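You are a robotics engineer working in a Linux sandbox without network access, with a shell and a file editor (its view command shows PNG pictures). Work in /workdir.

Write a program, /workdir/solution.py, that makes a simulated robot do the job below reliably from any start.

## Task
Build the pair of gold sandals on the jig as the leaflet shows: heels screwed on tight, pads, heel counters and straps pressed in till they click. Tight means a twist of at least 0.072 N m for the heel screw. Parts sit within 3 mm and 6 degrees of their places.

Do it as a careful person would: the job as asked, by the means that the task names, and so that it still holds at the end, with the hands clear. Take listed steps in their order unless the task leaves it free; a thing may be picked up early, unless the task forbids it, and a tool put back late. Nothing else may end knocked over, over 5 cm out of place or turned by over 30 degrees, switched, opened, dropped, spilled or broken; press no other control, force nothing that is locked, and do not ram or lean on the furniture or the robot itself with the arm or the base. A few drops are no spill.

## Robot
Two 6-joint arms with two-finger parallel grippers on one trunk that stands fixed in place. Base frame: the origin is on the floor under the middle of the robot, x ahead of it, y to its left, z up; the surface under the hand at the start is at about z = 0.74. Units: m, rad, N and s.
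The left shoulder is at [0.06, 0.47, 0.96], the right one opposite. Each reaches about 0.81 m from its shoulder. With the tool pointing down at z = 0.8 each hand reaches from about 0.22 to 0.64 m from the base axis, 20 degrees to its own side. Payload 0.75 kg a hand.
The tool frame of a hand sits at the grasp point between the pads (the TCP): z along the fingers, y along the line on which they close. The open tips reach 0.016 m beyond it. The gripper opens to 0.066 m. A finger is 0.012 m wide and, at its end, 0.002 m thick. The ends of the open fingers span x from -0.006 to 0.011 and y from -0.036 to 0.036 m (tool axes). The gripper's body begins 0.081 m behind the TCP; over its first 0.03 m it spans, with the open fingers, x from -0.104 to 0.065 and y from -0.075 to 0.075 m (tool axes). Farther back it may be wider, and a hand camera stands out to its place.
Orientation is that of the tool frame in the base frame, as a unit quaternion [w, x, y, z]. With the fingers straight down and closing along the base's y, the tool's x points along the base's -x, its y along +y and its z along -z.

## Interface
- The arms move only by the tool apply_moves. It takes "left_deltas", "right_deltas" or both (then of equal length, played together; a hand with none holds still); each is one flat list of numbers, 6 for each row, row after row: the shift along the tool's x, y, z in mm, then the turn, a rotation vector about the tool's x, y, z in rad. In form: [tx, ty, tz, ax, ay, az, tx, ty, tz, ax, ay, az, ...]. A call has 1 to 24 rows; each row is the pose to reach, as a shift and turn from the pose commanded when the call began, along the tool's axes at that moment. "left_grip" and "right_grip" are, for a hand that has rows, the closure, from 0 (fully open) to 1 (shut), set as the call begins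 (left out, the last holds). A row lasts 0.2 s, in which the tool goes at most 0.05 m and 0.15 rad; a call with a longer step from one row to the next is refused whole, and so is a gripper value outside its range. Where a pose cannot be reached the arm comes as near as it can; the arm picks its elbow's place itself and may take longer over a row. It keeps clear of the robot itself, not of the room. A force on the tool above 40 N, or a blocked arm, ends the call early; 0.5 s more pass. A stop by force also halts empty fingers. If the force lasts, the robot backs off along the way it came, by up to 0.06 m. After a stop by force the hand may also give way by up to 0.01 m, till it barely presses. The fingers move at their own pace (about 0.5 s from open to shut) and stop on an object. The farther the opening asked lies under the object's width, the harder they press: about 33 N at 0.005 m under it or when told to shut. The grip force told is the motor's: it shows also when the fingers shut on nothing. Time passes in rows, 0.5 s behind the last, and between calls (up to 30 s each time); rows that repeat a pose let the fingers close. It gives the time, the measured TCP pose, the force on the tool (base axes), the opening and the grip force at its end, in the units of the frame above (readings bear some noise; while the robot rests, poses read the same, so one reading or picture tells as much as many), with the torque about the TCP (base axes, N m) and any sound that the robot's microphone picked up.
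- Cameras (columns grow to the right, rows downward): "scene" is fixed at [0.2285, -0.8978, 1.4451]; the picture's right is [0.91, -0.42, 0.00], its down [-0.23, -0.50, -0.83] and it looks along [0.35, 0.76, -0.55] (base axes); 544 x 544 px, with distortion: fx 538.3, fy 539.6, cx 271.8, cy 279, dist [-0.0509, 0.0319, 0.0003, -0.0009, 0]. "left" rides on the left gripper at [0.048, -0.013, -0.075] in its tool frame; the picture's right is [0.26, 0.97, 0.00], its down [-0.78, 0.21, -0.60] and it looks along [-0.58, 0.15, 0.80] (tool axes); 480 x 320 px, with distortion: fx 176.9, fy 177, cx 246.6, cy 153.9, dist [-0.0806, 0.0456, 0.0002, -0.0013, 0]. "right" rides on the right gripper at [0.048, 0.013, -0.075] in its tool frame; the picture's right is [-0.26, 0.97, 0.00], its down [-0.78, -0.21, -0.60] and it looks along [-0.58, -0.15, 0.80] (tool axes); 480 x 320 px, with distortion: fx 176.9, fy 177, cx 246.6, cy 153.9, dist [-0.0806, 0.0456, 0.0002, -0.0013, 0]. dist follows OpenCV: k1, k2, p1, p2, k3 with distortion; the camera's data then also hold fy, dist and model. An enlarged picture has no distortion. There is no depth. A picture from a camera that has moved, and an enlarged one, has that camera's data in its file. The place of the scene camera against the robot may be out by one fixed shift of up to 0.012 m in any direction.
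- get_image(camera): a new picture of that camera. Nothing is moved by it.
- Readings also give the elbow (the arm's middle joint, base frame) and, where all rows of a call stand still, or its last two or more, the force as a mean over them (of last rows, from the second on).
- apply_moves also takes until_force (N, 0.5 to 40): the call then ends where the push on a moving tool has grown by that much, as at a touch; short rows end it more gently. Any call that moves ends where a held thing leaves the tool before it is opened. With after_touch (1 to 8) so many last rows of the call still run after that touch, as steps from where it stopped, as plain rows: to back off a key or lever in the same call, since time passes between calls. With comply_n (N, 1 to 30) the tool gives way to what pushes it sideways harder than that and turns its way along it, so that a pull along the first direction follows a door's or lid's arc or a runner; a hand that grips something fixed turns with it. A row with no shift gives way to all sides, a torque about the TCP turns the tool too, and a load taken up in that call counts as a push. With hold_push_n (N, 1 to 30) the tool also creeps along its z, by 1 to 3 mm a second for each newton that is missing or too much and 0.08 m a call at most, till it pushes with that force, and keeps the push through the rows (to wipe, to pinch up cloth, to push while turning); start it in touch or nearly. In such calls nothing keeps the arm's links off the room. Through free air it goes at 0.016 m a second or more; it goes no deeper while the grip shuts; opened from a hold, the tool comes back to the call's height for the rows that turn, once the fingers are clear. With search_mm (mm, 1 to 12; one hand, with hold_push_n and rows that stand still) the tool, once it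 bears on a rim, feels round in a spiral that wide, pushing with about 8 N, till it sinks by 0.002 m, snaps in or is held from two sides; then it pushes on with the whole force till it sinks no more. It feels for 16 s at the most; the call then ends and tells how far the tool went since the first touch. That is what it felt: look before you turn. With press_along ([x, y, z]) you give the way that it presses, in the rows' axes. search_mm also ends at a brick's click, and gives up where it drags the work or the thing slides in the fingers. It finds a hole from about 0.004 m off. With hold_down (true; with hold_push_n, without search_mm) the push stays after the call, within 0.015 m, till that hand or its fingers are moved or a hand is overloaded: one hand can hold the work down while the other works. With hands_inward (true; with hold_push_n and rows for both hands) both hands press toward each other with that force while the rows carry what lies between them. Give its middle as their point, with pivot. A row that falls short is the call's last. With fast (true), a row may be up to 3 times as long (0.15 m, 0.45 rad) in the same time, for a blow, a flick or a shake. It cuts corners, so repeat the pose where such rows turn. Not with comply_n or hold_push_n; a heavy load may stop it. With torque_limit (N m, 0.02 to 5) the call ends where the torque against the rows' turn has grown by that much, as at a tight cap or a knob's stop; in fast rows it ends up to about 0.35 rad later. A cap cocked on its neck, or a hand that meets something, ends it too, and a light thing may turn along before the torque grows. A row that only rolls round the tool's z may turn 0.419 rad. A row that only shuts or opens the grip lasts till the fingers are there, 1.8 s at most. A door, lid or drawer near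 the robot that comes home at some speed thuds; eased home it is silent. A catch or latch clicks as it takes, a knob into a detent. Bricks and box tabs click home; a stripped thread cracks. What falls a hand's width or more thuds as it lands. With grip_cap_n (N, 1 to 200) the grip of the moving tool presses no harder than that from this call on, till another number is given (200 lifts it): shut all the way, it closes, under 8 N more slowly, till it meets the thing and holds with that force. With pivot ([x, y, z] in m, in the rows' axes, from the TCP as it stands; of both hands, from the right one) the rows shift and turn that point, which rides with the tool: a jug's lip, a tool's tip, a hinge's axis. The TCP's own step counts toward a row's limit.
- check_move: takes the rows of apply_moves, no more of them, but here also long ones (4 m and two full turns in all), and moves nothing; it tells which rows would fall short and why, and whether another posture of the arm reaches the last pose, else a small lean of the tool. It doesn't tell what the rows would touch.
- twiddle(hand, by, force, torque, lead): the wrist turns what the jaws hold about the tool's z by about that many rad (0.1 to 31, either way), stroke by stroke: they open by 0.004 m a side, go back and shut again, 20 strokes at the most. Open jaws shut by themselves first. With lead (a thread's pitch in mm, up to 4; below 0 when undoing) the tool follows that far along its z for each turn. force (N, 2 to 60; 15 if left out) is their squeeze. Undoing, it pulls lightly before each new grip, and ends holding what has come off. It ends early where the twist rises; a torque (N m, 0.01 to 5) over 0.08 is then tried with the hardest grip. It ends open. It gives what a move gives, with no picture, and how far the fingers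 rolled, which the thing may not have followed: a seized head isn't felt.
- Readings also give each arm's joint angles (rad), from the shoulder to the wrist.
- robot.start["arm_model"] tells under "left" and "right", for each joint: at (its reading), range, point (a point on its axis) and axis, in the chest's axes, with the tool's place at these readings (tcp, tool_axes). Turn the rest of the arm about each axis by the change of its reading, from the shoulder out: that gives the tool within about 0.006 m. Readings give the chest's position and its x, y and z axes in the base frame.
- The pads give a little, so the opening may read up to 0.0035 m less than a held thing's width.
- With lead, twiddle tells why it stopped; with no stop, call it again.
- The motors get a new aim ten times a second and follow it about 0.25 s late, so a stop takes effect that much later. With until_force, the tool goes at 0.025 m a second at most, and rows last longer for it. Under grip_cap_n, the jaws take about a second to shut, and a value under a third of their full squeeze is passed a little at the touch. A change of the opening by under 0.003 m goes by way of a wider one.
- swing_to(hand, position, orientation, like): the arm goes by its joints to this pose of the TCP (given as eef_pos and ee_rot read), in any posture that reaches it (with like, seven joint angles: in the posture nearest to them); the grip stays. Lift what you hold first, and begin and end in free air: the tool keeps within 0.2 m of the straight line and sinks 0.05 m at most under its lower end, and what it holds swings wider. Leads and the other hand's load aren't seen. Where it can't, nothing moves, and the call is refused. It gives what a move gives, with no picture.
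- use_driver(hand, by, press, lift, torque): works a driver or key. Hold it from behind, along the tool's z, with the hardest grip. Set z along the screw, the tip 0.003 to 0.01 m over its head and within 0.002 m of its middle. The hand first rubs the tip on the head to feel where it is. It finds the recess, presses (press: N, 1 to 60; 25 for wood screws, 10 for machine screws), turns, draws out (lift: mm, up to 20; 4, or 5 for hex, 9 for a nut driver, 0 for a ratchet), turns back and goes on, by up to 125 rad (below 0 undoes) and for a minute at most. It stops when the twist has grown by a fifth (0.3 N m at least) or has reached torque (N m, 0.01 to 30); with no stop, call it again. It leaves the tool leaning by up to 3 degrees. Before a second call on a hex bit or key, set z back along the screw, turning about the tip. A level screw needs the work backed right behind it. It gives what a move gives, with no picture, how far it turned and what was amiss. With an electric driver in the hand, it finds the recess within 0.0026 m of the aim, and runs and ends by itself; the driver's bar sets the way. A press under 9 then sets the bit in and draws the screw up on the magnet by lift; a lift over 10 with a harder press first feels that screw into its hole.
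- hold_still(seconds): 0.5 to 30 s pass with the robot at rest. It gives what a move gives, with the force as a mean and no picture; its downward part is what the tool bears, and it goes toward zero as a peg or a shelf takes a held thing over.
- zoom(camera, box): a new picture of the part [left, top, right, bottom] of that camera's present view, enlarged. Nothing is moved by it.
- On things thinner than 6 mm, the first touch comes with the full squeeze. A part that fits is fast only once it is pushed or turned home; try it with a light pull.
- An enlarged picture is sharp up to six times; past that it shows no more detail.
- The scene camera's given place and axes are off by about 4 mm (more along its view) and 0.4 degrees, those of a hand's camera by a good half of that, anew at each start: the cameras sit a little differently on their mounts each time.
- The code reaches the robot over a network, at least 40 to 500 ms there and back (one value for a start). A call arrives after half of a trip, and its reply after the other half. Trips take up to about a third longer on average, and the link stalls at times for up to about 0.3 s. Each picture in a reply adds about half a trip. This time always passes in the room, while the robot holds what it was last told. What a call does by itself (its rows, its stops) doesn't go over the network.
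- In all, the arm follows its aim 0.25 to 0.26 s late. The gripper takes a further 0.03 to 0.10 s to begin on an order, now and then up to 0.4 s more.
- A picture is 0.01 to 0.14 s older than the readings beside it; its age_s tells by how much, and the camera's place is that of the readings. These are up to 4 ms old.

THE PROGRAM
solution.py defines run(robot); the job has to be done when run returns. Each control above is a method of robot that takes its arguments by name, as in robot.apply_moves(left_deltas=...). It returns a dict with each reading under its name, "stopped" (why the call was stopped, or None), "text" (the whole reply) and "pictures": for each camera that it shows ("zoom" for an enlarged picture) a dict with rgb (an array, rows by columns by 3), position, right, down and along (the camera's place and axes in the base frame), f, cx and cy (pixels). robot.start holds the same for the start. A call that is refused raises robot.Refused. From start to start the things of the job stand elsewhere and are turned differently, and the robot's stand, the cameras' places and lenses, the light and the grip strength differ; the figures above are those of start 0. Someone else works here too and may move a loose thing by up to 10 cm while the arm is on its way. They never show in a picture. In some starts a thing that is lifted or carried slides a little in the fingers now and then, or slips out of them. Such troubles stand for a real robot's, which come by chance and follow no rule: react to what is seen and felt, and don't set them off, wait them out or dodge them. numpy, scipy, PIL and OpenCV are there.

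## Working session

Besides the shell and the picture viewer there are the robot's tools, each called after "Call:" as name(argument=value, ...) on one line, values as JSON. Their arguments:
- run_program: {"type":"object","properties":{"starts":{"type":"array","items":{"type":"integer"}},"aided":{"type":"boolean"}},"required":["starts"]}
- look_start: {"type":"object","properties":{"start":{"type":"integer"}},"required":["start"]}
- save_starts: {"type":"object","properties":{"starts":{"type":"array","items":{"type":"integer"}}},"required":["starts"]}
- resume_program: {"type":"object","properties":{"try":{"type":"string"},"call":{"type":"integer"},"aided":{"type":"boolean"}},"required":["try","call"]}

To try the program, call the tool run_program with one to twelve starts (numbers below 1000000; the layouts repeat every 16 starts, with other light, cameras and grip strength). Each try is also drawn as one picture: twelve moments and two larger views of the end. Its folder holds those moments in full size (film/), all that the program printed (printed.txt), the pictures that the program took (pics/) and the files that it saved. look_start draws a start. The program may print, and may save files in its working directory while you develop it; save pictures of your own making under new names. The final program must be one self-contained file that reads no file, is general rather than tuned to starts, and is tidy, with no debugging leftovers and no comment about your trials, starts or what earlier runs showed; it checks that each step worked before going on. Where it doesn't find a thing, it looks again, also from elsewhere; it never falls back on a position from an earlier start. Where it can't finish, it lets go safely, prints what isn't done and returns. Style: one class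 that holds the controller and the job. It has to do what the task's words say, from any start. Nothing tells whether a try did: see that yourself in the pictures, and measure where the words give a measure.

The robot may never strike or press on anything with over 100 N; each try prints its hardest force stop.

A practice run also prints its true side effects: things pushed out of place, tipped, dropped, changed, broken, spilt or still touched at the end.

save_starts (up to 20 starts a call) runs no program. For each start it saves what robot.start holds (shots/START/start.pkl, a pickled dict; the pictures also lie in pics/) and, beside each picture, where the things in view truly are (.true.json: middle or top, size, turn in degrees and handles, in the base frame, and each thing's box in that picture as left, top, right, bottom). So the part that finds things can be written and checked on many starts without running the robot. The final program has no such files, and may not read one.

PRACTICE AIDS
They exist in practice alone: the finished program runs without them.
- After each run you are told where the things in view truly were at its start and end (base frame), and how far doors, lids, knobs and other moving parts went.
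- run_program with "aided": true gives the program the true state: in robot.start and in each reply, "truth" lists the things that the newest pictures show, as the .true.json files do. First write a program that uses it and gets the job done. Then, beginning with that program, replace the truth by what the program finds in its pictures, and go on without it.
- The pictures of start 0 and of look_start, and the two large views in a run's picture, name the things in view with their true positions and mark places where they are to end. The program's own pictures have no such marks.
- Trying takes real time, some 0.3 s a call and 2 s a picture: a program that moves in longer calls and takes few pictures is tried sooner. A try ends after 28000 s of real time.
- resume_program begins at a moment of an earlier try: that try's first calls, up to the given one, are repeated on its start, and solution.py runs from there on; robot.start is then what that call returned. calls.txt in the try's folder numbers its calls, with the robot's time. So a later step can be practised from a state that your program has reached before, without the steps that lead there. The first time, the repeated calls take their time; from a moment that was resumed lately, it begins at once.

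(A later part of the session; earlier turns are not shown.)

```bash
cd /workdir && cat src/f_plan.py src/j_core.py src/l_job.py
```

```text
from c_models import *  # DEV
from e_arm import *  # DEV


# ---------------------------------------------------------------- room to move

TIP = np.array([3.0, 0, 16.2]) * MM


def finger_balls():
    balls, z = [], 15.0
    while z > -75:
        x0, x1, inner, outer = (np.interp(-z, -FINGER[:, 0], column) for column in FINGER.T[1:])
        radius = (outer - inner) / 2
        across = np.linspace(x0 + 0.8 * radius, x1 - 0.8 * radius, round((x1 - x0) / radius / 1.5))
        balls += [(x, inner + radius, z, radius) for x in across]
        z -= 1.3 * radius
    return np.array(balls) * MM


FINGER_BALLS = finger_balls()
PALM_BALLS = MM * np.array([(0, y, -106, 27) for y in (-50, -17, 17, 50)]
                           + [(-45, 0, -106, 27), (-80, 0, -106, 28), (54, 13, -87, 20), (54, -13, -87, 20),
                              (0, 0, -140, 42), (0, 0, -175, 42), (0, 0, -205, 45)])
SHUT_BALLS = np.vstack([FINGER_BALLS, FINGER_BALLS * (1, -1, 1, 1), PALM_BALLS])
SPARSE = np.flatnonzero((np.arange(len(SHUT_BALLS)) % 2 == 0) | (SHUT_BALLS[:, 3] > 8 * MM))
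PARTING = np.outer(np.repeat([0.5, -0.5, 0], [len(FINGER_BALLS)] * 2 + [len(PALM_BALLS)]), (0, 1, 0, 0))


def hand_balls(gap):
    """Balls (x, y, z, radius) that fill the gripper at an opening, or at each of many, in tool axes."""
    return SHUT_BALLS + np.multiply.outer(gap, PARTING)


def carried(frames, balls):
    """Balls moved into one frame or into each of many."""
    centres = balls[..., :3] @ np.swapaxes(frames[..., :3, :3], -1, -2) + frames[..., None, :3, 3]
    return np.concatenate([centres, np.broadcast_to(balls[..., 3:], centres.shape[:-1] + (1,))], -1)


def arm_balls(arm, joints):
    """Balls that fill the arm, its gripper and what that holds."""
    tool, _, points = chain(arm.hand, joints + arm.bias[:6])
    balls = hand_balls(arm.gap)
    if arm.held is not None:
        balls = np.vstack([balls, carried(arm.held.local, arm.held.shape.balls)])
    links = np.vstack([np.linspace(points[0], points[2], 5), np.linspace(points[2], points[3], 8)])
    return carried(shifted(arm.base, arm.bias[12:]), np.vstack([carried(tool, balls), level(links, 0.045)]))


def lowest(balls):
    return (balls[..., 2] - balls[..., 3]).min(-1)


def skinned(shape):
    """The shape with points on its skin, so that distances to it are exact."""
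    shape.tree = cKDTree(scatter(shape, int(shape.area.sum() / MM ** 2))[0])
    shape.boxes = np.array([(shape.points.min(0), shape.points.max(0))])
    shape.balls = level(scatter(shape, int(shape.area.sum() / (9 * MM) ** 2) + 10)[0], 2 * MM)
    return shape


def room(balls, bodies, enough):
    """The least distance from each set of balls to the bodies, up to what is enough."""
    flat = balls.reshape(-1, 4)
    least = np.full(len(flat), enough)
    for body in bodies if len(flat) else ():
        centres, boxes = apply(inv(world(body)), flat[:, :3]).T, body.shape.boxes[..., None]
        whole = np.maximum(boxes[:, 0].min(0) - centres, centres - boxes[:, 1].max(0))
        near = np.flatnonzero(whole.max(0) - flat[:, 3] < least)
        centres = centres[:, near]
        if body.shape.tree is not None:
            distance = body.shape.tree.query(centres.T, eps=0.03)[0]
        else:
            beyond = np.maximum(boxes[:, 0] - centres, centres - boxes[:, 1])
            distance = (np.linalg.norm(np.maximum(beyond, 0), axis=1) + np.minimum(beyond.max(1), 0)).min(0)
        least[near] = np.minimum(least[near], distance - flat[near, 3])
    return least.reshape(balls.shape[:-1]).min(-1, initial=enough)


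def between(balls, others, smallest=4 * MM):
    """The least distance from each set of balls to some other balls."""
    others = others[others[:, 3] > smallest]
    square = (np.sum(balls[..., :3] ** 2, -1)[..., None] + np.sum(others[:, :3] ** 2, 1)
              - 2 * balls[..., :3] @ others[:, :3].T)
    return (np.sqrt(np.abs(square)) - others[:, 3] - balls[..., 3:]).min((-1, -2))


# ---------------------------------------------------------------- ways to hold the parts

def around(count):
    return np.arange(count) * 2 * math.pi / count


def heading(angle):
    return np.array([math.cos(angle), math.sin(angle), 0])


def facing(z, y):
    """Axes with the given z, and y as near to the given one as can be."""
    x = unit(np.cross(y, z))
    return np.stack([x, np.cross(z, x), np.broadcast_to(z, x.shape)], -1)


def attitudes(fold):
    """Turns spread evenly over all that a part can have."""
    k = np.arange(36) + 0.5
    height, angle = 1 - k / 18, k * 2.399963
    axes = facing(np.c_[np.sqrt(1 - height ** 2)[:, None] * np.c_[np.cos(angle), np.sin(angle)], height], EY + 0.01 * EX)
    return np.vstack([axes @ rot(EZ * roll / fold) for roll in around(max(8 // fold, 1))])


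ALL_TURNS = np.array([pose(turn=turn) for turn in attitudes(1)])
HAND_TO_HAND = 8 * MM
PASS_COST = 2.0


def pinch(middle, line, width, opening, past, cost=0.0, aside=(0,)):
    """Fingers closing along a line on a spot of a part (mm). They reach past the spot by so much,
    which may lie aside of their middle."""
    return [Record(middle=np.array(middle) * MM, line=line, width=width * MM, cost=cost + 0.2 * abs(shift),
                   opening=min(opening * MM, WIDEST), spot=TIP + np.array([shift, 0, -past]) * MM)
            for shift in aside]


def skewed(middle, line, axis, width, depth, spare, past, cost, angles):
    """Pinches across a width that are turned about an axis, so that they hold by its corners."""
    found = []
    for angle in sorted({sign * a * DEG for a in angles for sign in (1, -1)}):
        span = width * math.cos(angle) + depth * abs(math.sin(angle))
        found += pinch(middle, rot(axis * angle) @ line, span, span + spare, past, cost + 2 * abs(angle))
    return found


def pinches(kind, side=1):
    """All the ways in which a kind of part can be pinched."""
    found = []
    if kind == "heel":
        for angle, (z, radius, cost) in itertools.product(around(16)[:8], ((39, 23.4, 0), (15, 18.4, 0.3))):
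            width = radius * (1 + math.cos(max(0.558 - min(angle, math.pi - angle), 0)))
            found += pinch(z * EZ - heading(angle) * (radius - width / 2) * np.sign(math.cos(angle)),
                           heading(angle), width, width + 20, 6, cost + 0.4 * abs(math.cos(angle)))
    elif kind == "sole":
        edges, under = sole_profile()
        for x, turn, cost in ((67, 0.03, 0), (45, 0.1, 1), (25, 0, 1.5)):
            found += skewed((x, side * edges(x).mean(), under(x) + 4), heading(90 * DEG + side * turn), EZ,
                            np.ptp(edges(x)), 30, 20, 8, cost, (0, 10, 20))
    elif kind == "screw":
        for angle in around(24)[:12]:
            found += pinch(2 * EZ, heading(angle), 9, 22, 3) + pinch(2 * EZ, heading(angle), 9, 20, 2, 0.2, (-2.7, 2.7))
        for angle in around(8)[:4]:
            found += pinch(-11 * EZ, heading(angle), 4.8, 14, 3, 0.5)
    elif kind == "pad":
        for angle in around(24)[:12]:
            found += pinch(3.2 * EZ, heading(angle), 29, 42, 2) + pinch(3.2 * EZ, heading(angle), 29, 42, 1.5, 0, (-4, 4))
    elif kind == "counter":
        found += pinch((-1, 0, 16), EY, 53.6, 66, 5)
        for angle in (-0.2, 0.2):
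            found += pinch((-1, 0, 14), heading(90 * DEG + angle), 54.2, 66, 5, 0.3)
        for along, below in itertools.product((-0.9, -0.7, -0.5, -0.25, 0, 0.25, 0.5, 0.7, 0.9), (False, True)):
            up = abs(7 / counter_wall(along, 1.0)[2] - (not below))
            point = counter_wall(along, up)
            normal = unit(np.cross(counter_wall(along + 0.01, up) - point, counter_wall(along, up + 0.01) - point))
            found += pinch(point - 1.7 * normal, normal, 3.6, 15, 4, 0.7)
    else:
        if kind == "bow":
            found += skewed(8 * EZ, EY, EZ, 56.4, 9, 20, 4, 0, (0, 10))
            found += pinch(9 * EZ, EY, 56.4, 66, 1, 0, (-3.5, 3.5)) + pinch(28.3 * EZ, EZ, 12.4, 23, 3, 0.6)
        along = [-0.85, -0.72, 0.72, 0.85] if kind == "bow" else [-0.8, -0.65, -0.5, -0.25, 0, 0.25, 0.5, 0.65, 0.8]
        for point, normal, half in zip(*arch(kind, np.array(along))):
            found += pinch(point - 1.7 * normal, normal, 3.6, 15, 4, 0.5)
            for edge in (half - 2, 2 - half):
                found += pinch(point - 1.7 * normal + edge * EX, normal, 3.6, 12, 2, 0.9)
            found += skewed(point - 1.6 * normal, EX, np.cross(normal, EX), 2 * half, 3.2, 14, 4,
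                            abs(point[1]) / 50, (0, 16, 26, 36) if abs(point[1]) > 24 else (0,))
    return found


def holds(tools, widths, openings, costs):
    """A set of grasps: tool poses in the part's axes."""
    return np.rec.fromarrays([tools, widths, openings, costs], dtype=[
        ("tool", float, (4, 4)), ("width", float), ("opening", float), ("cost", float)])


def hands_on(grasps, gaps, back=0.0):
    """The gripper's balls for each grasp, in the part's axes."""
    return carried(grasps.tool @ pose(-back * EZ), hand_balls(gaps))


def grasps_for(shape, ways):
    """All grasps of a part that its own shape leaves room for."""
    part, found = [node(np.eye(4), shape=shape)], []
    for way in ways:
        first = unit(np.cross(way.line, EZ if abs(way.line[2]) < 0.9 else EY))
        axes = [facing(rot(way.line * angle) @ first, sign * way.line) for angle in around(32) for sign in (1, -1)]
        grasps = holds([pose(way.middle - turn @ way.spot, turn) for turn in axes],
                       *np.outer((way.width, way.opening, way.cost), np.ones(len(axes))))
        grasps = grasps[room(hands_on(grasps, grasps.width + 2 * MM), part, MM) > 0.2 * MM]
        for back in (0, 0.01, 0.02, 0.035):
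            grasps = grasps[room(hands_on(grasps, grasps.opening, back), part, 2 * MM) > 1.5 * MM]
        found.append(grasps)
    return np.concatenate(found).view(np.recarray)


def strain(arm, tools):
    """A cost for holding the tool at these poses; infinite where the arm can't."""
    spare = leeway(joints_for(arm, tools))
    lean = np.arccos(np.clip(-tools[..., 2, 2], -1, 1))
    return np.where(spare > 0, 0.8 * lean ** 2 + 12 * np.maximum(0.3 - spare, 0) ** 2, np.inf)


def crowding(clear):
    """A cost for having so little room round the gripper."""
    return np.where(clear > 0.4 * MM, 1.5 * np.maximum(1 - clear / (6 * MM), 0) ** 2, np.inf)


def effort(arm, grasps, frames, bodies):
    """For each pose of a part and each grasp, the cost of having the hand on it there."""
    tools = frames[:, None] @ grasps.tool
    cost = np.max([strain(arm, t) for t in (tools, tools @ pose(-0.04 * EZ), pose(0.02 * EZ) @ tools)], 0)
    cost += 0.08 * np.abs(joints_for(arm, tools)[..., 5])
    for row, frame in zip(cost, frames):
        able = np.flatnonzero(row < np.inf)
        for some in np.array_split(able, len(able) // 200 + 1):
            balls = [carried(frame, hands_on(grasps[some], grasps.opening[some], back)) for back in (0, 0.015, 0.04)]
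            row[some] += crowding(np.min([room(b + (0, 0, 0, 0.15) * b, bodies, 6 * MM) for b in balls], 0))
    return cost


def assorted(grasps, cost, count, within=0.35):
    """The numbers of the cheapest grasps that are unlike each other."""
    cost, found = cost.copy(), []
    while len(found) < count and cost.min() < np.inf:
        found.append(np.argmin(cost))
        cost[alike(grasps, grasps.tool[found[-1]], within)] = np.inf
    return found


def alike(grasps, tool, within=0.35):
    return (np.abs(grasps.tool - tool) * (1, 1, 1, 25)).max((1, 2)) < within


def jostling(given, grasps, cost):
    """Costs of grasps, raised by how near each comes to a hand that holds the part already."""
    cost = np.where(grasps.tool[:, :3, 2] @ given.tool[0, :3, 2] < 0.5, cost, np.inf)
    able = np.flatnonzero(cost < np.inf)
    there = (hands_on(given, given.opening)[0, SPARSE] * (1, 1, 1, 1.3)).astype(np.float32)
    for some in np.array_split(able, len(able) // 100 + 1):
        balls = hands_on(grasps[some], grasps.opening[some])[:, SPARSE] * (1, 1, 1, 1.3)
        clear = between(balls.astype(np.float32), there, 0) / HAND_TO_HAND
        cost[some] += np.where(clear > 1, 2 * np.maximum(1 - clear / 3, 0), np.inf)
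    return cost


def meeting(giver, given, taker, taken, bodies):
    """The best pose of a part for passing it from one hand's grasp to the other's, and its cost."""
    hands = [hands_on(grasp, grasp.opening)[0] for grasp in (given, taken)]
    middle = (giver.base[1, 3] + taker.base[1, 3]) / 2
    places = np.array(list(itertools.product((-0.08, 0.02), middle + np.array([-0.1, 0, 0.1]), (0.14, 0.19))))
    frames = np.tile(ALL_TURNS, (len(places), 1, 1))
    frames[:, :3, 3] = np.repeat(places, len(ALL_TURNS), 0)
    cost = 3 * frames[:, 2, 3]
    for arm, grasp in ((giver, given), (taker, taken)):
        tools = frames @ grasp.tool[0]
        cost = cost + 0.3 * np.maximum(strain(arm, tools), strain(arm, tools @ pose(-0.05 * EZ)))
        frames, cost = frames[cost < np.inf], cost[cost < np.inf]
    for k in np.argsort(cost)[:12]:
        balls = carried(frames[k], np.vstack(hands))
        if lowest(balls) > 0.06 and room(balls, bodies, 0.02) > 0.01:
            return cost[k], frames[k]
    return np.inf, None


# ---------------------------------------------------------------- the controller and the job

PARKED = np.array([-0.3, -0.3, 1.6, 0, 1.75, 0])
TABLE_HEIGHT = 0.74
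CRUISING = 0.08
# Where the left camera looks on its round (x, y), and from where (azimuth, height).
TOUR = ((0, 0.28, 3.14, 1.2), (-0.1, 0.13, 2.2, 1.0), (0, 0, 2.0, 0.6), (-0.12, 0.1, 0.8, 1.1),
        (0.12, 0.3, 1.7, 1.0), (-0.08, 0.38, 0, 1.2), (0, 0.46, -1.5, 1.0), (0.2, 0.42, -2.5, 0.9),
        (0.17, 0.38, 2.6, 1.2))


class Trouble(Exception):
    """A step did not go as it should."""


def make_arm(hand):
    return Record(hand=hand, base=pose(shoulder_of(hand)), bias=np.zeros(15), sightings=[],
                  joints=None, aim=None, gap=WIDEST, held=None, slack=np.zeros((2, 6)))


def make_kind(name, shape, fold, seat, lead, entry, proud=0.0, side=1):
    """A kind of part, with its grasps and the turns that leave it looking the same.

    In mm: its seat on the shoe, the point of it that goes in first, how far above the seat that
    point enters, and how far above the seat the part is let go.
    """
    return Record(name=name, shape=skinned(shape), grasps=grasps_for(shape, pinches(name.split()[-1], side)),
                  turns=np.array([pose(turn=EZ * angle) for angle in around(fold)]),
                  seat=pose(np.array(seat) * MM), lead=np.array(lead) * MM, entry=entry * MM, proud=proud * MM)


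def make_kinds():
    kinds = [make_kind("heel", heel_shape(), 1, (0, 0, 0), (0, 0, 0), 5.8),
             make_kind("screw", screw_shape(), 24, (0, 0, SEAT_TOP), (0, 0, -15), 15, 5.5),
             make_kind("pad", pad_shape(), 24, (0, 0, SEAT_TOP + 0.6), (0, 0, 0), 3.5),
             make_kind("counter", counter_shape(), 1, (0, 0, SEAT_TOP), (7, 0, -6), 6.4),
             make_kind("wide", strap_shape("wide"), 2, (124, 0, 8.3), (0, 0, -6), 6.4),
             make_kind("bow", strap_shape("bow"), 2, (168, 0, TOE_TOP), (0, 0, -6), 6.4)]
    kinds += [make_kind(hand + " sole", sole_shape(SIDE[hand]), 1, (0, 0, 0), (14, 0, HEEL_TOP), 5, 0, SIDE[hand])
              for hand in HANDS]
    return {kind.name: kind for kind in kinds}


class Cobbler:
    """Builds the pair of sandals."""

    def __init__(self, robot):
        self.robot = robot
        self.arms = {hand: make_arm(hand) for hand in HANDS}
        self.kinds = make_kinds()
        self.table = node(np.eye(4), shape=table_shape())
        self.board = node(np.eye(4), shape=board_shape())
        self.jig = node(np.eye(4), shape=jig_shape())
        self.driver = node(pose((0, -0.378, 0.024)), shape=driver_shape())
        self.leaflet = node(pose((0.18, 0, 0), EY * LEAFLET_LEAN), shape=leaflet_shape(300))
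        self.fixed = [self.table, self.board, self.jig, self.driver, self.leaflet]
        self.limbs = Record(fingers=[finger_shape(side) for side in (1, -1)], palm=palm_shape(),
                            lens=lens_shape(), link=link_shape())
        self.parts = []
        for hand in HANDS:
            self.add_part(hand + " sole", pose(np.array([-76, 180 * SIDE[hand], MAT_TOP]) * MM))
            self.add_part("pad", pose(np.array([-125, 285 * SIDE[hand], 17.7]) * MM))
        self.clicks = 0
        self.note(robot.start)
        for arm in self.arms.values():
            arm.aim = arm.joints + lag(arm.hand, arm.joints)[0]

    def add_part(self, name, frame):
        kind = self.kinds[name]
        self.parts.append(node(frame, shape=kind.shape, kind=kind, fitted=False, missed=[]))
        return self.parts[-1]

    def bodies(self, *but):
        return [body for body in self.fixed + self.parts if not among(body, but)]

    def other(self, arm):
        return self.arms[OTHER[arm.hand]]

    # ------------------------------------------------------------ moving

    def note(self, reply):
        """Take in the readings of a reply."""
        for arm in self.arms.values():
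            arm.joints, arm.gap = read_joints(arm.hand, reply), reply[arm.hand + "_finger_gap"]
            if arm.held is not None:
                arm.held.parent.local = tool_at(arm, arm.joints)
        self.clicks += "snap" in reply["text"]
        return reply

    def send(self, arm, aims, gap=None, **options):
        """Command a run of joint angles, one for each row."""
        poses = [forward(arm.hand, arm.aim)]
        for before, aim in zip([arm.aim] + list(aims), aims):
            shift, turn = apart(forward(arm.hand, aim), poses[-1])
            cuts = int(max(shift / 0.047, turn / 0.142)) + 1
            poses += [forward(arm.hand, joints) for joints in np.linspace(before, aim, cuts + 1)[1:]]
        if gap is not None:
            options[arm.hand + "_grip"] = float(np.clip(1 - gap / WIDEST, 0, 1))
        for first in range(0, len(poses) - 1, 24):
            rows = inv(poses[first]) @ poses[first + 1:first + 25]
            options[arm.hand + "_deltas"] = [float(v) for row in rows for v in (*row[:3, 3] / MM, *rotvec(row))]
            reply = self.note(self.robot.apply_moves(**options))
            if reply["stopped"]:
                arm.aim = arm.joints
                return reply
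        arm.aim = aims[-1]
        return reply

    def swing(self, arm, joints):
        """Go by the joints through free air. This also makes the commanded pose known again."""
        aim = joints + lag(arm.hand, joints)[0]
        tool = shifted(forward(arm.hand, aim), shoulder_of(arm.hand))
        x, y, z, w = Rotation.from_matrix(tool[:3, :3]).as_quat().tolist()
        self.note(self.robot.swing_to(hand=arm.hand, position=tool[:3, 3].tolist(),
                                      orientation=[w, x, y, z], like=np.insert(aim, 2, 0).tolist()))
        arm.aim = aim

    def follow(self, arm, path, pace, gap=None):
        """Take the joints along a path, leading each by its sag and friction; pace is m a row."""
        path = np.vstack([arm.joints, path])
        tools = [forward(arm.hand, joints) for joints in path]
        strides = np.array([apart(a, b) for a, b in zip(tools, tools[1:])]) / (pace, min(8 * pace, 0.125))
        gone = np.r_[0, np.cumsum(strides.max(1) + 1e-9)]
        speeds = np.r_[0.5, np.ones(int(gone[-1])), 0.5, 0.25] if gone[-1] > 1 else np.ones(1)
        marks = np.r_[0, np.cumsum(speeds)] * gone[-1] / speeds.sum()
        rows = np.array([np.interp(marks, gone, column) for column in path.T]).T
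        aims, way = [], np.zeros(6)
        for before, joints in zip(rows, rows[1:]):
            way = np.clip(way + (joints - before) / 0.0006, -1, 1)
            sag, friction = lag(arm.hand, joints)
            middle = joints + sag + arm.slack.mean(0)
            aims.append(middle + way * (friction + (arm.slack[1] - arm.slack[0]) / 2))
        reply = self.send(arm, aims + [aims[-1], middle], gap)
        short, run = path[-1] - arm.joints, rows[-1] - rows[max(len(rows) - 4, 0)]
        if np.abs(short).max() < 0.03 and not reply["stopped"]:
            for k, sign in enumerate((-1, 1)):
                arm.slack[k] += 0.35 * np.clip(short, -0.008, 0.008) * (way == sign) * (run * sign > 0.008)
        return reply

    def line(self, arm, start, goal):
        """Joints along the straight line between two tool poses."""
        step = offset(goal, start)
        count = int(np.linalg.norm(step * (1, 1, 1, 0.2, 0.2, 0.2)) / 0.008) + 2
        return joints_for(arm, np.array([nudged(start, step * k) for k in np.linspace(0, 1, count)]))

    def glide(self, arm, goal, pace=0.01, gap=None):
        return self.follow(arm, self.line(arm, tool_at(arm, arm.joints), goal)[1:], pace, gap)

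    def settle(self, arm, goal, within, points=(TIP,), tries=6):
        """Correct the tool till these points of it are within so many mm (level, height) of their goal."""
        for _ in range(tries):
            wrong = (apply(tool_at(arm, arm.joints), points) - apply(goal, points)) / MM
            if np.hypot(*wrong.T[:2]).max() < within[0] and np.abs(wrong[:, 2]).max() < within[1]:
                return True
            self.glide(arm, goal, 0.004)
        return False

    def nudge(self, arm, step, point, gap=None):
        """Move the command by a small shift, and a turn about a point of the tool (world axes)."""
        lever = tool_at(arm, arm.joints)[:3, :3] @ point
        twist = np.array([step[:3] - np.cross(step[3:], lever), step[3:]]) @ arm.base[:3, :3]
        change = np.linalg.solve(jacobian(arm.hand, arm.joints + arm.bias[:6]), twist.ravel())
        return self.send(arm, [arm.aim + change], gap)

    def miss(self, arm, goal, point):
        """The step that would take a point of the tool, and its axes, to their goal."""
        return offset(goal @ pose(point), tool_at(arm, arm.joints) @ pose(point))

    def grip(self, arm, gap, **options):
        return self.send(arm, [arm.aim] * 2, gap, **options)

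    def clearance(self, arm, balls, enough):
        """The least room that balls on an arm have from things and from the other arm."""
        other = self.other(arm)
        return np.array([room(balls, self.bodies(arm.held), enough).min(),
                         between(balls, arm_balls(other, other.joints)).min()])

    def raised(self, arm, joints, height):
        """The joints with the tool lifted to a height, and drawn in where the arm is stretched."""
        tool = tool_at(arm, joints)
        rise = max(height - tool[2, 3], 0)
        inward = unit((arm.base[:3, 3] - tool[:3, 3]) * (1, 1, 0))
        options = joints_for(arm, np.array([shifted(tool, rise * (EZ + k * inward)) for k in (0, 0.3, 0.7)]))
        return np.clip(options[np.argmax(np.minimum(leeway(options), 0.05))], JOINT_LOW - 0.1, JOINT_HIGH + 0.1)

    def route(self, arm, goal):
        """The lowest clear path of joints to the goal, or None. Only its ends dip among the parts."""
        ends = np.array([arm_balls(arm, joints) for joints in (arm.joints, goal)])
        wanted = np.clip(self.clearance(arm, ends, 0.025) - 3 * MM, (-np.inf, 0.015), (0.02, 0.035))
        for detour, height in itertools.product((0, 0.35, 0.7, 1), (0, 0.11, 0.15, 0.2, 0.28)):
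            corners = [arm.joints, self.raised(arm, arm.joints, height), self.raised(arm, goal, height), goal]
            if detour:
                corners[2:2] = [c + detour * (PARKED - c) * (1, 1, 1, 1, 1, 0) for c in corners[1:3]]
            path = np.vstack([np.linspace(a, b, 2 + int(np.abs((b - a) * (5, 5, 4, 2, 2, 1)).max() / 0.15))[1:]
                              for a, b in zip(corners, corners[1:])])
            balls = np.array([arm_balls(arm, joints) for joints in path])
            away = np.linalg.norm(balls[:, None, 0, :2] - ends[:, 0, :2], axis=-1)
            floor = np.minimum((lowest(ends) - 0.012 + 0.7 * away).min(1), CRUISING)
            if np.all(lowest(balls) > floor) and np.all(self.clearance(arm, balls, 0.025) > wanted):
                return path
        return None

    def travel(self, arm, goal, gap=None):
        """Go through free air to a tool pose; an idle other arm makes way if it has to."""
        path = self.route(arm, joints_for(arm, goal))
        if path is None and self.other(arm).held is None:
            self.park(self.other(arm))
            path = self.route(arm, joints_for(arm, goal))
        if path is None:
            raise Trouble("no clear way for the %s arm" % arm.hand)
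        return self.follow(arm, path, 0.04 if arm.held is None else 0.025, gap)

    def park(self, arm):
        path = self.route(arm, PARKED)
        if path is not None:
            self.follow(arm, path, 0.04)

    # ------------------------------------------------------------ planning

    def goal_costs(self, arm, part, grasps, goal):
        """For each grasp, the cost of putting the part in with it, and the part's best pose for that."""
        frames = shifted(goal, part.kind.proud * EZ) @ part.kind.turns
        if len(frames) > 2:
            best = np.argmin(strain(arm, frames[:, None] @ grasps.tool)
                             + 0.08 * np.abs(joints_for(arm, frames[:, None] @ grasps.tool)[..., 5]), 0)
            turned = holds(part.kind.turns[best] @ grasps.tool, grasps.width, grasps.opening, grasps.cost)
            cost = effort(arm, turned, frames[:1], self.bodies(part))[0]
        else:
            cost = effort(arm, grasps, frames, self.bodies(part))
            best, cost = cost.argmin(0), cost.min(0)
        return cost + grasps.cost, goal @ part.kind.turns[best]

    def plan(self, part, goal):
        """The cheapest run of grasps, passed from hand to hand, that takes a part to its goal.

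        Gives its cost and, for each grasp, the arm, the grasp and where the part is when taken.
        """
        grasps, bodies, holder = part.kind.grasps, self.bodies(part), self.holder(part)
        ends = {hand: self.goal_costs(arm, part, grasps, goal)[0] for hand, arm in self.arms.items()}
        picks, best, starts = {}, (np.inf, []), []
        if holder is not None:
            starts.append((0, [(holder, self.present_grasp(holder), None)]))
            best = (self.goal_costs(holder, part, self.present_grasp(holder), goal)[0][0] - 2, starts[0][1])
        for hand, arm in self.arms.items() if holder is None else ():
            picks[hand] = (effort(arm, grasps, world(part)[None], bodies)[0]
                           + sum(1.5 * alike(grasps, tool) for tool in part.missed))
            k = np.argmin(picks[hand] + ends[hand])
            if picks[hand][k] + ends[hand][k] < best[0]:
                best = (picks[hand][k] + ends[hand][k], [(arm, grasps[[k]], None)])
        if best[0] < PASS_COST + 1.5:
            return best
        # For each grasp, what it costs from there to pass the part to this hand and put it in.
        handy = {hand: np.min([jostling(grasps[[k]], grasps, grasps.cost + ends[hand][k])
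                               for k in assorted(grasps, ends[hand], 24, 0.5)] + [grasps.cost + np.inf], 0)
                 for hand in HANDS}
        for hand, cost in picks.items():
            chosen = assorted(grasps, cost + handy[OTHER[hand]], 10) + assorted(grasps, cost + grasps.cost, 6)
            starts += [(cost[k] + grasps.cost[k], [(self.arms[hand], grasps[[k]], None)]) for k in set(chosen)]
        while starts:
            cost, run = starts.pop(0)
            giver, given, _ = run[-1]
            taker, cost = self.other(giver), cost + PASS_COST
            for last, ahead in ((True, ends[taker.hand]), (False, handy[giver.hand] + PASS_COST + 1))[:3 - len(run)]:
                total = jostling(given, grasps, np.where(cost + ahead + 0.6 < best[0], cost + ahead, np.inf))
                for k in assorted(grasps, total, 6):
                    more, frame = meeting(giver, given, taker, grasps[[k]], bodies)
                    longer = run + [(taker, grasps[[k]], frame)]
                    if total[k] + more < best[0] and last:
                        best = (total[k] + more, longer)
                    elif total[k] + more < best[0]:
                        starts.append((total[k] + more - ahead[k] + grasps.cost[k], longer))
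        return best

    def holder(self, part):
        return next((arm for arm in self.arms.values() if arm.held is part), None)

    def present_grasp(self, arm):
        return holds([inv(arm.held.local)], [arm.gap], [min(arm.gap + 8 * MM, WIDEST)], [0.0])
```

```bash
cd /workdir && cat src/g_find.py src/k_see.py
```

```text
from d_vision import *  # DEV
from f_plan import *  # DEV


# ---------------------------------------------------------------- finding loose parts

def ramp(value, low, high):
    return np.clip((value - low) / (high - low), 0, 1)


def surprise(view, bodies):
    """Maps of a picture: how unlike the known things it looks, where it is gold or pink,
    how far off the known things are and where they are plain bench."""
    pixels = pixel_grid(view, 4) - 0.5
    depth, paint, _ = (v.reshape(pixels.shape[:2]) for v in cast(*sight(view, pixels), bodies + view.blinds))

    def enlarged(image):
        return cv2.resize(image, tuple(view.size), interpolation=cv2.INTER_NEAREST)

    tone = tones(cv2.GaussianBlur(view.rgb, (0, 0), 0.7)) - view.white.astype(np.float32)
    small = cv2.resize(tone, paint.shape[::-1], interpolation=cv2.INTER_AREA)
    least = np.full(tone.shape[:2], 99, np.float32)
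    for kind in np.unique(paint):
        here = paint == kind
        if kind in (TABLE, MAT, JIG):
            plain = (here & (misfit(small, kind) < 9)).astype(np.float32)[..., None]
            sums = cv2.GaussianBlur(np.dstack([small * plain, plain]), (0, 0), 5)
            usual = (sums[..., :3] + 0.01 * COLOURS[kind, :3]) / (sums[..., 3:] + 0.01)
            light, warmth, redness = cv2.split(tone - enlarged(usual))
            wrong = np.maximum(light / 0.07, -light / 0.11) ** 2 + (warmth / 0.05) ** 2 + (redness / 0.04) ** 2
        else:
            wrong = misfit(tone, kind) * 0.7
        np.minimum(least, wrong, out=least, where=enlarged(cv2.dilate(here.astype(np.uint8), None)) > 0)
    light, warmth, redness = cv2.split(tone)
    lit = ramp(light, -1.9, -1.5)
    return Record(odd=np.sqrt(least), tone=tone,
                  gold=ramp(warmth, 0.12, 0.25) * ramp(redness, 0.16, 0.06) * lit,
                  pink=ramp(redness, 0.1, 0.22) * ramp(redness - 0.7 * warmth, 0, 0.08) * lit,
                  depth=enlarged(cv2.erode(np.minimum(depth, 9).astype(np.float32), None)),
                  plain=enlarged(cv2.erode(np.isin(paint, (TABLE, MAT, JIG)).astype(np.float32), None)),
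                  warm=enlarged(cv2.dilate((COLOURS[paint, 1] > 0.2).astype(np.float32), None)))


def ground(points):
    """The height of the table, board or jig under points."""
    x, y = points[..., 0] / MM, points[..., 1] / MM
    return MM * np.where((abs(x - 15) < 135) & (abs(y) < 108), JIG_TOP, MAT_TOP * ((abs(x) < 170) & (abs(y) < 420)))


def poll(views, bodies, low, high):
    """Let pictures vote on points just over the bench: is something gold, pink or unknown there?"""
    grid = np.stack(np.meshgrid(*(np.arange(a, b, 2.5 * MM) for a, b in zip(low, high)),
                                np.array([3.5, 10, 17, 26]) * MM, indexing="ij"), -1)
    grid[..., 2] += ground(grid)
    points = grid.reshape(-1, 3)
    sums = np.zeros((len(points), 4), np.float32)
    for view in views:
        pixels, depth = project(view, points)
        some = np.flatnonzero(framed(view, pixels) & (depth > 0.05))
        if len(some):
            seen = surprise(view, bodies)
            distance = np.linalg.norm(points[some] - world(view.camera)[:3, 3], axis=1)
            odd = cv2.GaussianBlur(ramp(seen.odd, 0.7, 3), (0, 0), 1.5)
            odd, gold, pink, behind, plain, warm = (lookup(image, pixels[some]) for image in (
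                odd, seen.gold, seen.pink, seen.depth, seen.plain, seen.warm))
            weight = (behind > distance - 6 * MM) * np.clip(view.f * MM / distance, 0, 1) ** 2
            coloured = np.maximum(gold, pink)
            for_colour, for_odd = weight * (1 - 0.8 * warm * gold), weight * (plain + (1 - plain) * 0.3)
            sums[some] += np.c_[for_colour, for_colour * coloured, for_odd, for_odd * odd]
    sums = np.moveaxis(sums.reshape(grid.shape[:3] + (4,)), -1, 0)
    return Record(grid=grid, coloured=sums[1] / (sums[0] + 0.4), odd=sums[3] / (sums[2] + 0.4))


def peaks(score, least, spacing):
    """The places of a map's highest values, best first."""
    found = np.argwhere((score > least) & (score >= ndimage.maximum_filter(score, 2 * spacing + 1)))
    return [tuple(place) for place in found[np.argsort(-score[tuple(found.T)])]]


def lumps(votes, bodies):
    """Where gold or pink things other than these seem to lie, the surest first."""
    full = ramp(votes.coloured, 0.55, 0.75)
    for body in bodies:
        points = apply(inv(world(body)), votes.grid[full > 0])
        if body.shape.tree is None:
            boxes = body.shape.boxes[:, None]
            outside = np.maximum(boxes[..., 0, :] - points, points - boxes[..., 1, :]).max(2).min(0) - 3 * MM
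        else:
            outside = (level(points, 1) @ ConvexHull(body.shape.points).equations.T).max(1) - 7 * MM
        full[full > 0] *= outside > 0
    sums = ndimage.gaussian_filter(np.einsum("ijk,ijkl->ijl", full, np.insert(votes.grid, 3, 1, -1)), (7, 7, 0))
    return [sums[place][:3] / sums[place][3] for place in peaks(sums[..., 3], 0.06, 8)]


def specks(votes, radius):
    """Where small things, round and of no colour, seem to lie, the surest first."""
    cells = np.hypot(*np.mgrid[-12:13, -12:13]) * 2.5 * MM
    ring = (abs(cells - radius - 8 * MM) < 1.5 * MM).astype(np.uint8)
    odd = votes.odd * (1 - ramp(votes.coloured, 0.5, 0.8))
    score = np.zeros(odd.shape[:2])
    for layer, weight in ((odd[..., :3].mean(2), 1), (odd[..., 0], 0.7)):
        rim = 0.5 * cv2.dilate(layer, ring) + 0.5 * cv2.filter2D(layer, -1, ring / ring.sum())
        score = np.maximum(score, weight * (cv2.GaussianBlur(layer, (0, 0), radius / (7 * MM)) - rim))
    return [votes.grid[place][1] for place in peaks(score, 0.1, 5)]


def likely_poses(views, maps, kind, point, count):
    """Poses of a part near a point that keep it inside its patch in every picture, best first."""
    shape = kind.shape
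    spots, face = scatter(shape, 1500)
    kinds, which, numbers = np.unique(shape.paint[face], return_inverse=True, return_counts=True)
    keep = np.arange(1500) * 0.618034 % 1 < (1.6 / np.sqrt(numbers))[which]
    spots, face = spots[keep] - shape.middle, face[keep]
    fields = []
    for view, seen in zip(views, maps):
        distance = np.linalg.norm(point - world(view.camera)[:3, 3])
        hidden = seen.depth < distance - shape.radius / 2
        if GOLD in kinds:
            maybe = np.maximum(seen.gold, seen.pink) > 0.5
            sure, maybe = maybe & (seen.warm * seen.gold < 0.5), maybe | (seen.odd > 3) & (seen.tone[..., 0] > 0)
        else:
            sure = cv2.medianBlur(seen.odd, 5) > 2.2
            maybe = sure | (seen.plain < 0.5)
        both = []
        for patch, core in ((maybe, sure), (seen.pink > 0.5, seen.pink > 0.5)):
            field = sum(share * cv2.distanceTransform((~mask).astype(np.uint8), cv2.DIST_L2, 3).clip(0, 300)
                        for share, mask in ((1, patch | hidden), (0.15, core)))
            field = cv2.GaussianBlur(field, (0, 0), 1.5) * float(distance / view.f)
            both.append(np.dstack([field, *np.gradient(field)[::-1]]))
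        fields.append(both)
    turns = attitudes(len(kind.turns))
    middles = point + np.random.default_rng(0).normal(0, shape.radius / 7, (len(turns), 3))
    pink = shape.paint[face] == PINK
    for round_ in range(18):
        arms = spots @ turns.transpose(0, 2, 1)
        normal, right, cost = np.diag([1] * 3 + [shape.radius ** 2 / 3] * 3) * 1.0, 0, 0
        for view, field in zip(views, fields):
            pixels, depth = project(view, middles[:, None] + arms)
            values = np.where(pink[:, None], lookup(field[1], pixels), lookup(field[0], pixels))
            pull = (values[..., 1:] * (view.f / depth)[..., None]) @ world(view.camera)[:3, :2].T
            rows = np.concatenate([pull, np.cross(arms, pull)], -1)
            normal = normal + rows.transpose(0, 2, 1) @ rows
            right = right - rows.transpose(0, 2, 1) @ values[..., :1]
            cost = cost + values[..., 0].mean(1) / len(views)
        step = 1.4 * np.linalg.solve(normal, right)[..., 0]
        turns, middles = Rotation.from_rotvec(step[:, 3:]).as_matrix() @ turns, middles + step[:, :3]
        if round_ == 5:
            best = np.argsort(cost)[:160]
            turns, middles = turns[best], middles[best]
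    points, normals = middles[:, None] + spots @ turns.transpose(0, 2, 1), shape.normals[face] @ turns.transpose(0, 2, 1)
    for view, seen in zip(views, maps):
        shown = np.sum(unit(world(view.camera)[:3, 3] - points) * normals, -1) > 0.2
        wrong = np.minimum(misfit(lookup(seen.tone, project(view, points)[0]), shape.paint[face]), 12)
        cost = cost + 0.1 * MM * np.sum(wrong * shown, 1) / (shown.sum(1) + 1e-9) / len(views)
    rest = (points[..., 2] - ground(points)).min(1)
    cost = cost + 0.1 * np.maximum(np.abs(rest - 5 * MM) - 7 * MM, 0) * (point[2] < 0.05)
    found = []
    for k in np.argsort(cost):
        frame = pose(middles[k] - turns[k] @ shape.middle, turns[k])
        if all(np.einsum("kij,ij->k", (other @ kind.turns)[:, :3, :3], turns[k]).max() < 2.85 for other in found):
            found.append(frame)
        if len(found) == count:
            break
    return found


def trial(views, bodies, kind, frame, reaches=(14, 7, 4), turn=20):
    """A part of this kind fitted to the pictures from a first guess; its share tells how well."""
    part = node(frame, shape=kind.shape, kind=kind, fitted=False)
    cameras = [loose(view.camera, spread(0.3, 0.06)) for view in views]
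    result = fit(views, [part], bodies + [part], [loose(part, spread(5, turn))] + cameras, reaches)
    for camera in cameras:
        camera.frame.local = camera.about
    part.share = result.found[0] / (result.shown[0] + 8)
    return part


def recognise(views, bodies, kinds, point):
    """The part, of one of these kinds, that fits best what the pictures show at a point."""
    def best(parts):
        return max(parts, key=lambda part: part.share)

    maps = [surprise(view, bodies) for view in views]
    part = best(trial(views, bodies, kind, frame)
                for kind in kinds for frame in likely_poses(views, maps, kind, point, 6))
    kind, frame = part.kind, part.local
    if kind.name == "heel":
        part = best(trial(views, bodies, kind, frame @ pose(turn=EZ * angle), (6,)) for angle in around(30))
    if kind.name == "screw" and frame[2, 2] > 0.9:
        return trial(views, bodies, kind, pose(frame[:3, 3]), turn=0.3)
    return best([part, trial(views, bodies, kind, part.local, (10, 7, 7, 4))])


def find_leaflet(views, bodies):
    """The leaflet's pose: the leaning sheet on which the print in all pictures coincides."""
    across, up = np.meshgrid(np.arange(-0.34, 0.34, 0.006), np.arange(0.02, 0.28, 0.012), indexing="ij")
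    sheet = np.stack([0 * up, across, up], -1)
    prints = []
    for view in views:
        pixels, depth = project(view, np.array([0.26, 0, 0.08]))
        if depth > 0 and framed(view, pixels, -100):
            seen = surprise(view, bodies)
            light = np.maximum(seen.tone[..., 0], -0.8)
            fine = cv2.GaussianBlur(light, (0, 0), 1.2) - cv2.GaussianBlur(light, (0, 0), 4)
            fine = np.tanh(fine / 0.03) * cv2.erode((seen.depth > 0.15).astype(np.float32), np.ones((15, 15)))
            prints.append((view, np.pad(fine[1:-1, 1:-1], 1)))
    best = (0, None)
    for x, angle in itertools.product(np.arange(0.18, 0.3, 0.005), np.arange(-20, 21, 2) * DEG):
        frame = pose((x, 0, 0), rot(EZ * angle) @ rot(EY * LEAFLET_LEAN))
        values = np.array([lookup(image, project(view, apply(frame, sheet))[0]) for view, image in prints])
        agreement = (values.sum(0) ** 2 - np.sum(values ** 2, 0)).mean(-1) if prints else across[:, 0] * 0
        sums = ndimage.gaussian_filter1d(ndimage.uniform_filter1d(agreement, 68, mode="constant"), 2)
        if sums.max() > best[0]:
            best = (sums.max(), frame @ pose(EY * across[sums.argmax(), 0]))
    return best[1]

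    # ------------------------------------------------------------ looking

    def blinds(self, arm, joints):
        """The arm's parts, as things that block a view."""
        tool = tool_at(arm, joints)
        shoulder, _, elbow, wrist = apply(shifted(arm.base, arm.bias[12:]),
                                          chain(arm.hand, joints + arm.bias[:6])[2][:4])
        return ([node(tool @ pose(EY * side * arm.gap / 2), shape=shape)
                 for side, shape in zip((1, -1), self.limbs.fingers)]
                + [node(tool, shape=self.limbs.palm), node(tool @ mount_of(arm), shape=self.limbs.lens)]
                + [node(pose(a, facing(unit(b - a), EY + 0.1 * EX)), shape=self.limbs.link)
                   for a, b in ((shoulder, elbow), (elbow, wrist))])

    def snap(self, arm, point=None, radius=0.0):
        """A picture from a hand's camera: all of it, or enlarged round a point."""
        camera = tool_at(arm, arm.joints) @ mount_of(arm)
        lens = self.robot.start["pictures"][arm.hand]
        size = np.array(lens["rgb"].shape[1::-1])
        middle = half = size / 2
        if point is not None:
            seen = apply(inv(camera), point)
            scale = lens["f"] / max(seen[2], 0.02)
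            half = half * np.clip(radius * scale / half[1], 1 / 6, 1)
            middle = np.clip(seen[:2] * scale * 0.985 + (lens["cx"], lens["cy"]), half, size - half)
        box = [int(v) for v in np.round(np.r_[middle - half, middle + half])]
        picture = self.robot.zoom(camera=arm.hand, box=box)["pictures"]["zoom"]
        view = make_view(picture, node(camera), [b for a in self.arms.values() for b in self.blinds(a, a.joints)])
        balance(view, self.bodies())
        return view

    def lock_on(self, view, pivot, sigma):
        """Move a view's camera till the colours of the board lie where the picture shows them."""
        grid = np.stack(np.meshgrid(np.arange(-0.195, 0.2, 0.012), np.arange(-0.47, 0.47, 0.012)), -1)
        rays = unit(level(grid.reshape(-1, 2), 0) - 5 * EZ)
        depth, paint, _ = cast(5 * EZ, rays, self.bodies())
        plain = np.isin(paint, (TABLE, MAT, JIG, WHITE, WOOD, CREAM))
        step = search_pose(view, 5 * EZ + rays[plain] * depth[plain, None], paint[plain], pivot, sigma)
        view.camera.local = inv(nudged(pose(pivot), step) @ pose(-pivot)) @ view.camera.local
        balance(view, self.bodies())

    def find_board(self):
        """Place the board against the robot, roughly, with the scene camera."""
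        height, width = self.robot.start["pictures"]["scene"]["rgb"].shape[:2]
        picture = self.robot.zoom(camera="scene", box=[0, 0, width, height])["pictures"]["zoom"]
        camera = pose(picture["position"], facing(unit(picture["along"]), picture["down"]))
        view = make_view(picture, node(shifted(camera, -TABLE_HEIGHT * EZ)))
        grid = np.stack(np.meshgrid(np.arange(0.1, 0.9, 0.01), np.arange(-0.7, 0.7, 0.01)), -1)
        grid = level(grid.reshape(-1, 2), 0)
        green = lookup(paint_maps(view, [MAT], 1)[0], project(view, grid)[0]) > 0.6
        if green.sum() < 300:
            raise Trouble("the kit's board is not in sight")
        view.camera.local = shifted(view.camera.local, -np.percentile(grid[green], (3, 97), 0).mean(0))
        self.lock_on(view, np.zeros(3), (0.03, 0.04, 1e-4, 1e-4, 1e-4, 0.1))
        fit([view], self.landmarks(), self.bodies(), [loose(view.camera, spread((25, 25, 5), (0.3, 0.3, 1.5)))])
        for arm in self.arms.values():
            base = view.camera.local @ inv(camera)
            middle, turn = inv(base)[:3, 3], rot(EZ * rotvec(base)[2])
            arm.base = pose(turn @ (shoulder_of(arm.hand) - (*middle[:2], TABLE_HEIGHT)), turn)

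    def landmarks(self):
        return [self.board, self.jig] + [p for p in self.parts if p.kind.name.endswith("sole") and not p.parent]

    def survey(self, arm):
        """A whole picture, from which the arm also learns how far out its readings are."""
        view = self.snap(arm)
        known = len(arm.sightings)
        if known < 2:
            self.lock_on(view, tool_at(arm, arm.joints)[:3, 3], [0.012] * 3 + [0.05] * 3)
        result = fit([view], self.landmarks(), self.bodies(), [loose(view.camera, spread(10, 3) if known < 4 else spread(2, 0.6))],
                     (10, 5, 4) if known < 4 else (5, 4))
        if result.found.sum() > 200:
            doubt = 4 * result.covariance[0] + np.linalg.inv(spread(0.3, 0.08))
            arm.sightings.append((arm.joints, view.camera.local, np.linalg.inv(doubt)))
            calibrate(arm)
        view.found = result.found.sum()
        return view

    def look_from(self, arm, point, azimuth, height, distance):
        """Bring the camera as near as can be to this way of looking at a point."""
        wanted = heading(azimuth) * math.cos(height) + EZ * math.sin(height)
        tool = self.viewpoint(arm, point, lambda towards, far: 20 * abs(far - distance) - 10 * towards @ wanted)
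        if tool is not None:
            self.travel(arm, tool, WIDEST)
        return tool is not None

    def tour(self, arm):
        """Pictures of this arm's half of the bench from all sides."""
        side = SIDE[arm.hand]
        return [self.survey(arm) for x, y, azimuth, height in TOUR
                if self.look_from(arm, (x, side * y, 0.03), side * azimuth, height, 0.25 if len(arm.sightings) > 2 else 0.31)]

    def viewpoint(self, arm, points, liking, subject=None):
        """The best tool pose from which the camera sees these points, or None.

        liking(towards, distance) is the cost of looking from each direction and distance.
        """
        points = np.reshape(points, (-1, 3))
        azimuth, height, distance, roll = (v.ravel() for v in np.meshgrid(
            around(24), np.arange(15, 90, 14) * DEG, (0.16, 0.2, 0.25, 0.31, 0.38, 0.46), around(16)))
        towards = np.c_[np.cos(azimuth) * np.cos(height), np.sin(azimuth) * np.cos(height), np.sin(height)]
        cameras = np.tile(np.eye(4), (len(roll), 1, 1))
        cameras[:, :3, 3] = points.mean(0) + towards * distance[:, None]
        cameras[:, :3, :3] = (facing(-towards, -EZ) @ Rotation.from_rotvec(np.outer(roll, EZ)).as_matrix()
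                              @ rot(-0.35 * EX))
        tools = cameras @ inv(mount_of(arm))
        joints = joints_for(arm, tools)
        cost = liking(towards, distance) + 0.25 * np.abs(joints - arm.joints).max(1)
        good = np.flatnonzero((leeway(joints) > 0.08) & (cost < np.inf))
        good = good[lowest(carried(tools[good], hand_balls(WIDEST))) > CRUISING]
        other, best = self.other(arm), (np.inf, None)
        around_it = self.bodies(subject) + self.blinds(other, other.joints)
        for k in good[np.argsort(cost[good])][:400]:
            if cost[k] > best[0]:
                break
            things, arms = self.clearance(arm, arm_balls(arm, joints[k]), 0.03)
            if things > 0.025 and arms > 0.045:
                eye = cameras[k, :3, 3]
                depth = cast(eye, unit(points - eye), around_it + self.blinds(arm, joints[k])[:2])[0]
                hidden = np.mean(depth < np.linalg.norm(points - eye, axis=1) - 3 * MM)
                if cost[k] + 4 * hidden < best[0] and self.route(arm, joints[k]) is not None:
                    best = (cost[k] + 4 * hidden, tools[k])
        return best[1]

    def inspect(self, point, radius, count, subject=None, arms=None, seen=()):
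        """Enlarged pictures of a place from different sides, also from those in seen."""
        arms = arms or sorted((a for a in self.arms.values() if a.held is None),
                              key=lambda a: -SIDE[a.hand] * point[1])
        points = point + 0.4 * radius * np.array([0 * EX, EX, -EX, EY, -EY])
        views, seen = [], list(seen)

        def liking(towards, distance):
            alike = sum(np.maximum(towards @ way, 0) ** 2 + 0.4 * (towards[:, :2] @ way[:2]) ** 2 for way in seen)
            return 5 * abs(towards[:, 2] - 0.65) + 8 * distance + 2.5 * alike

        for arm in arms:
            while len(views) < count:
                tool = self.viewpoint(arm, points, liking, subject)
                if tool is None:
                    break
                self.travel(arm, tool, WIDEST)
                views.append(self.snap(arm, point, radius))
                seen.append(unit(views[-1].camera.local[:3, 3] - point))
        return views
```

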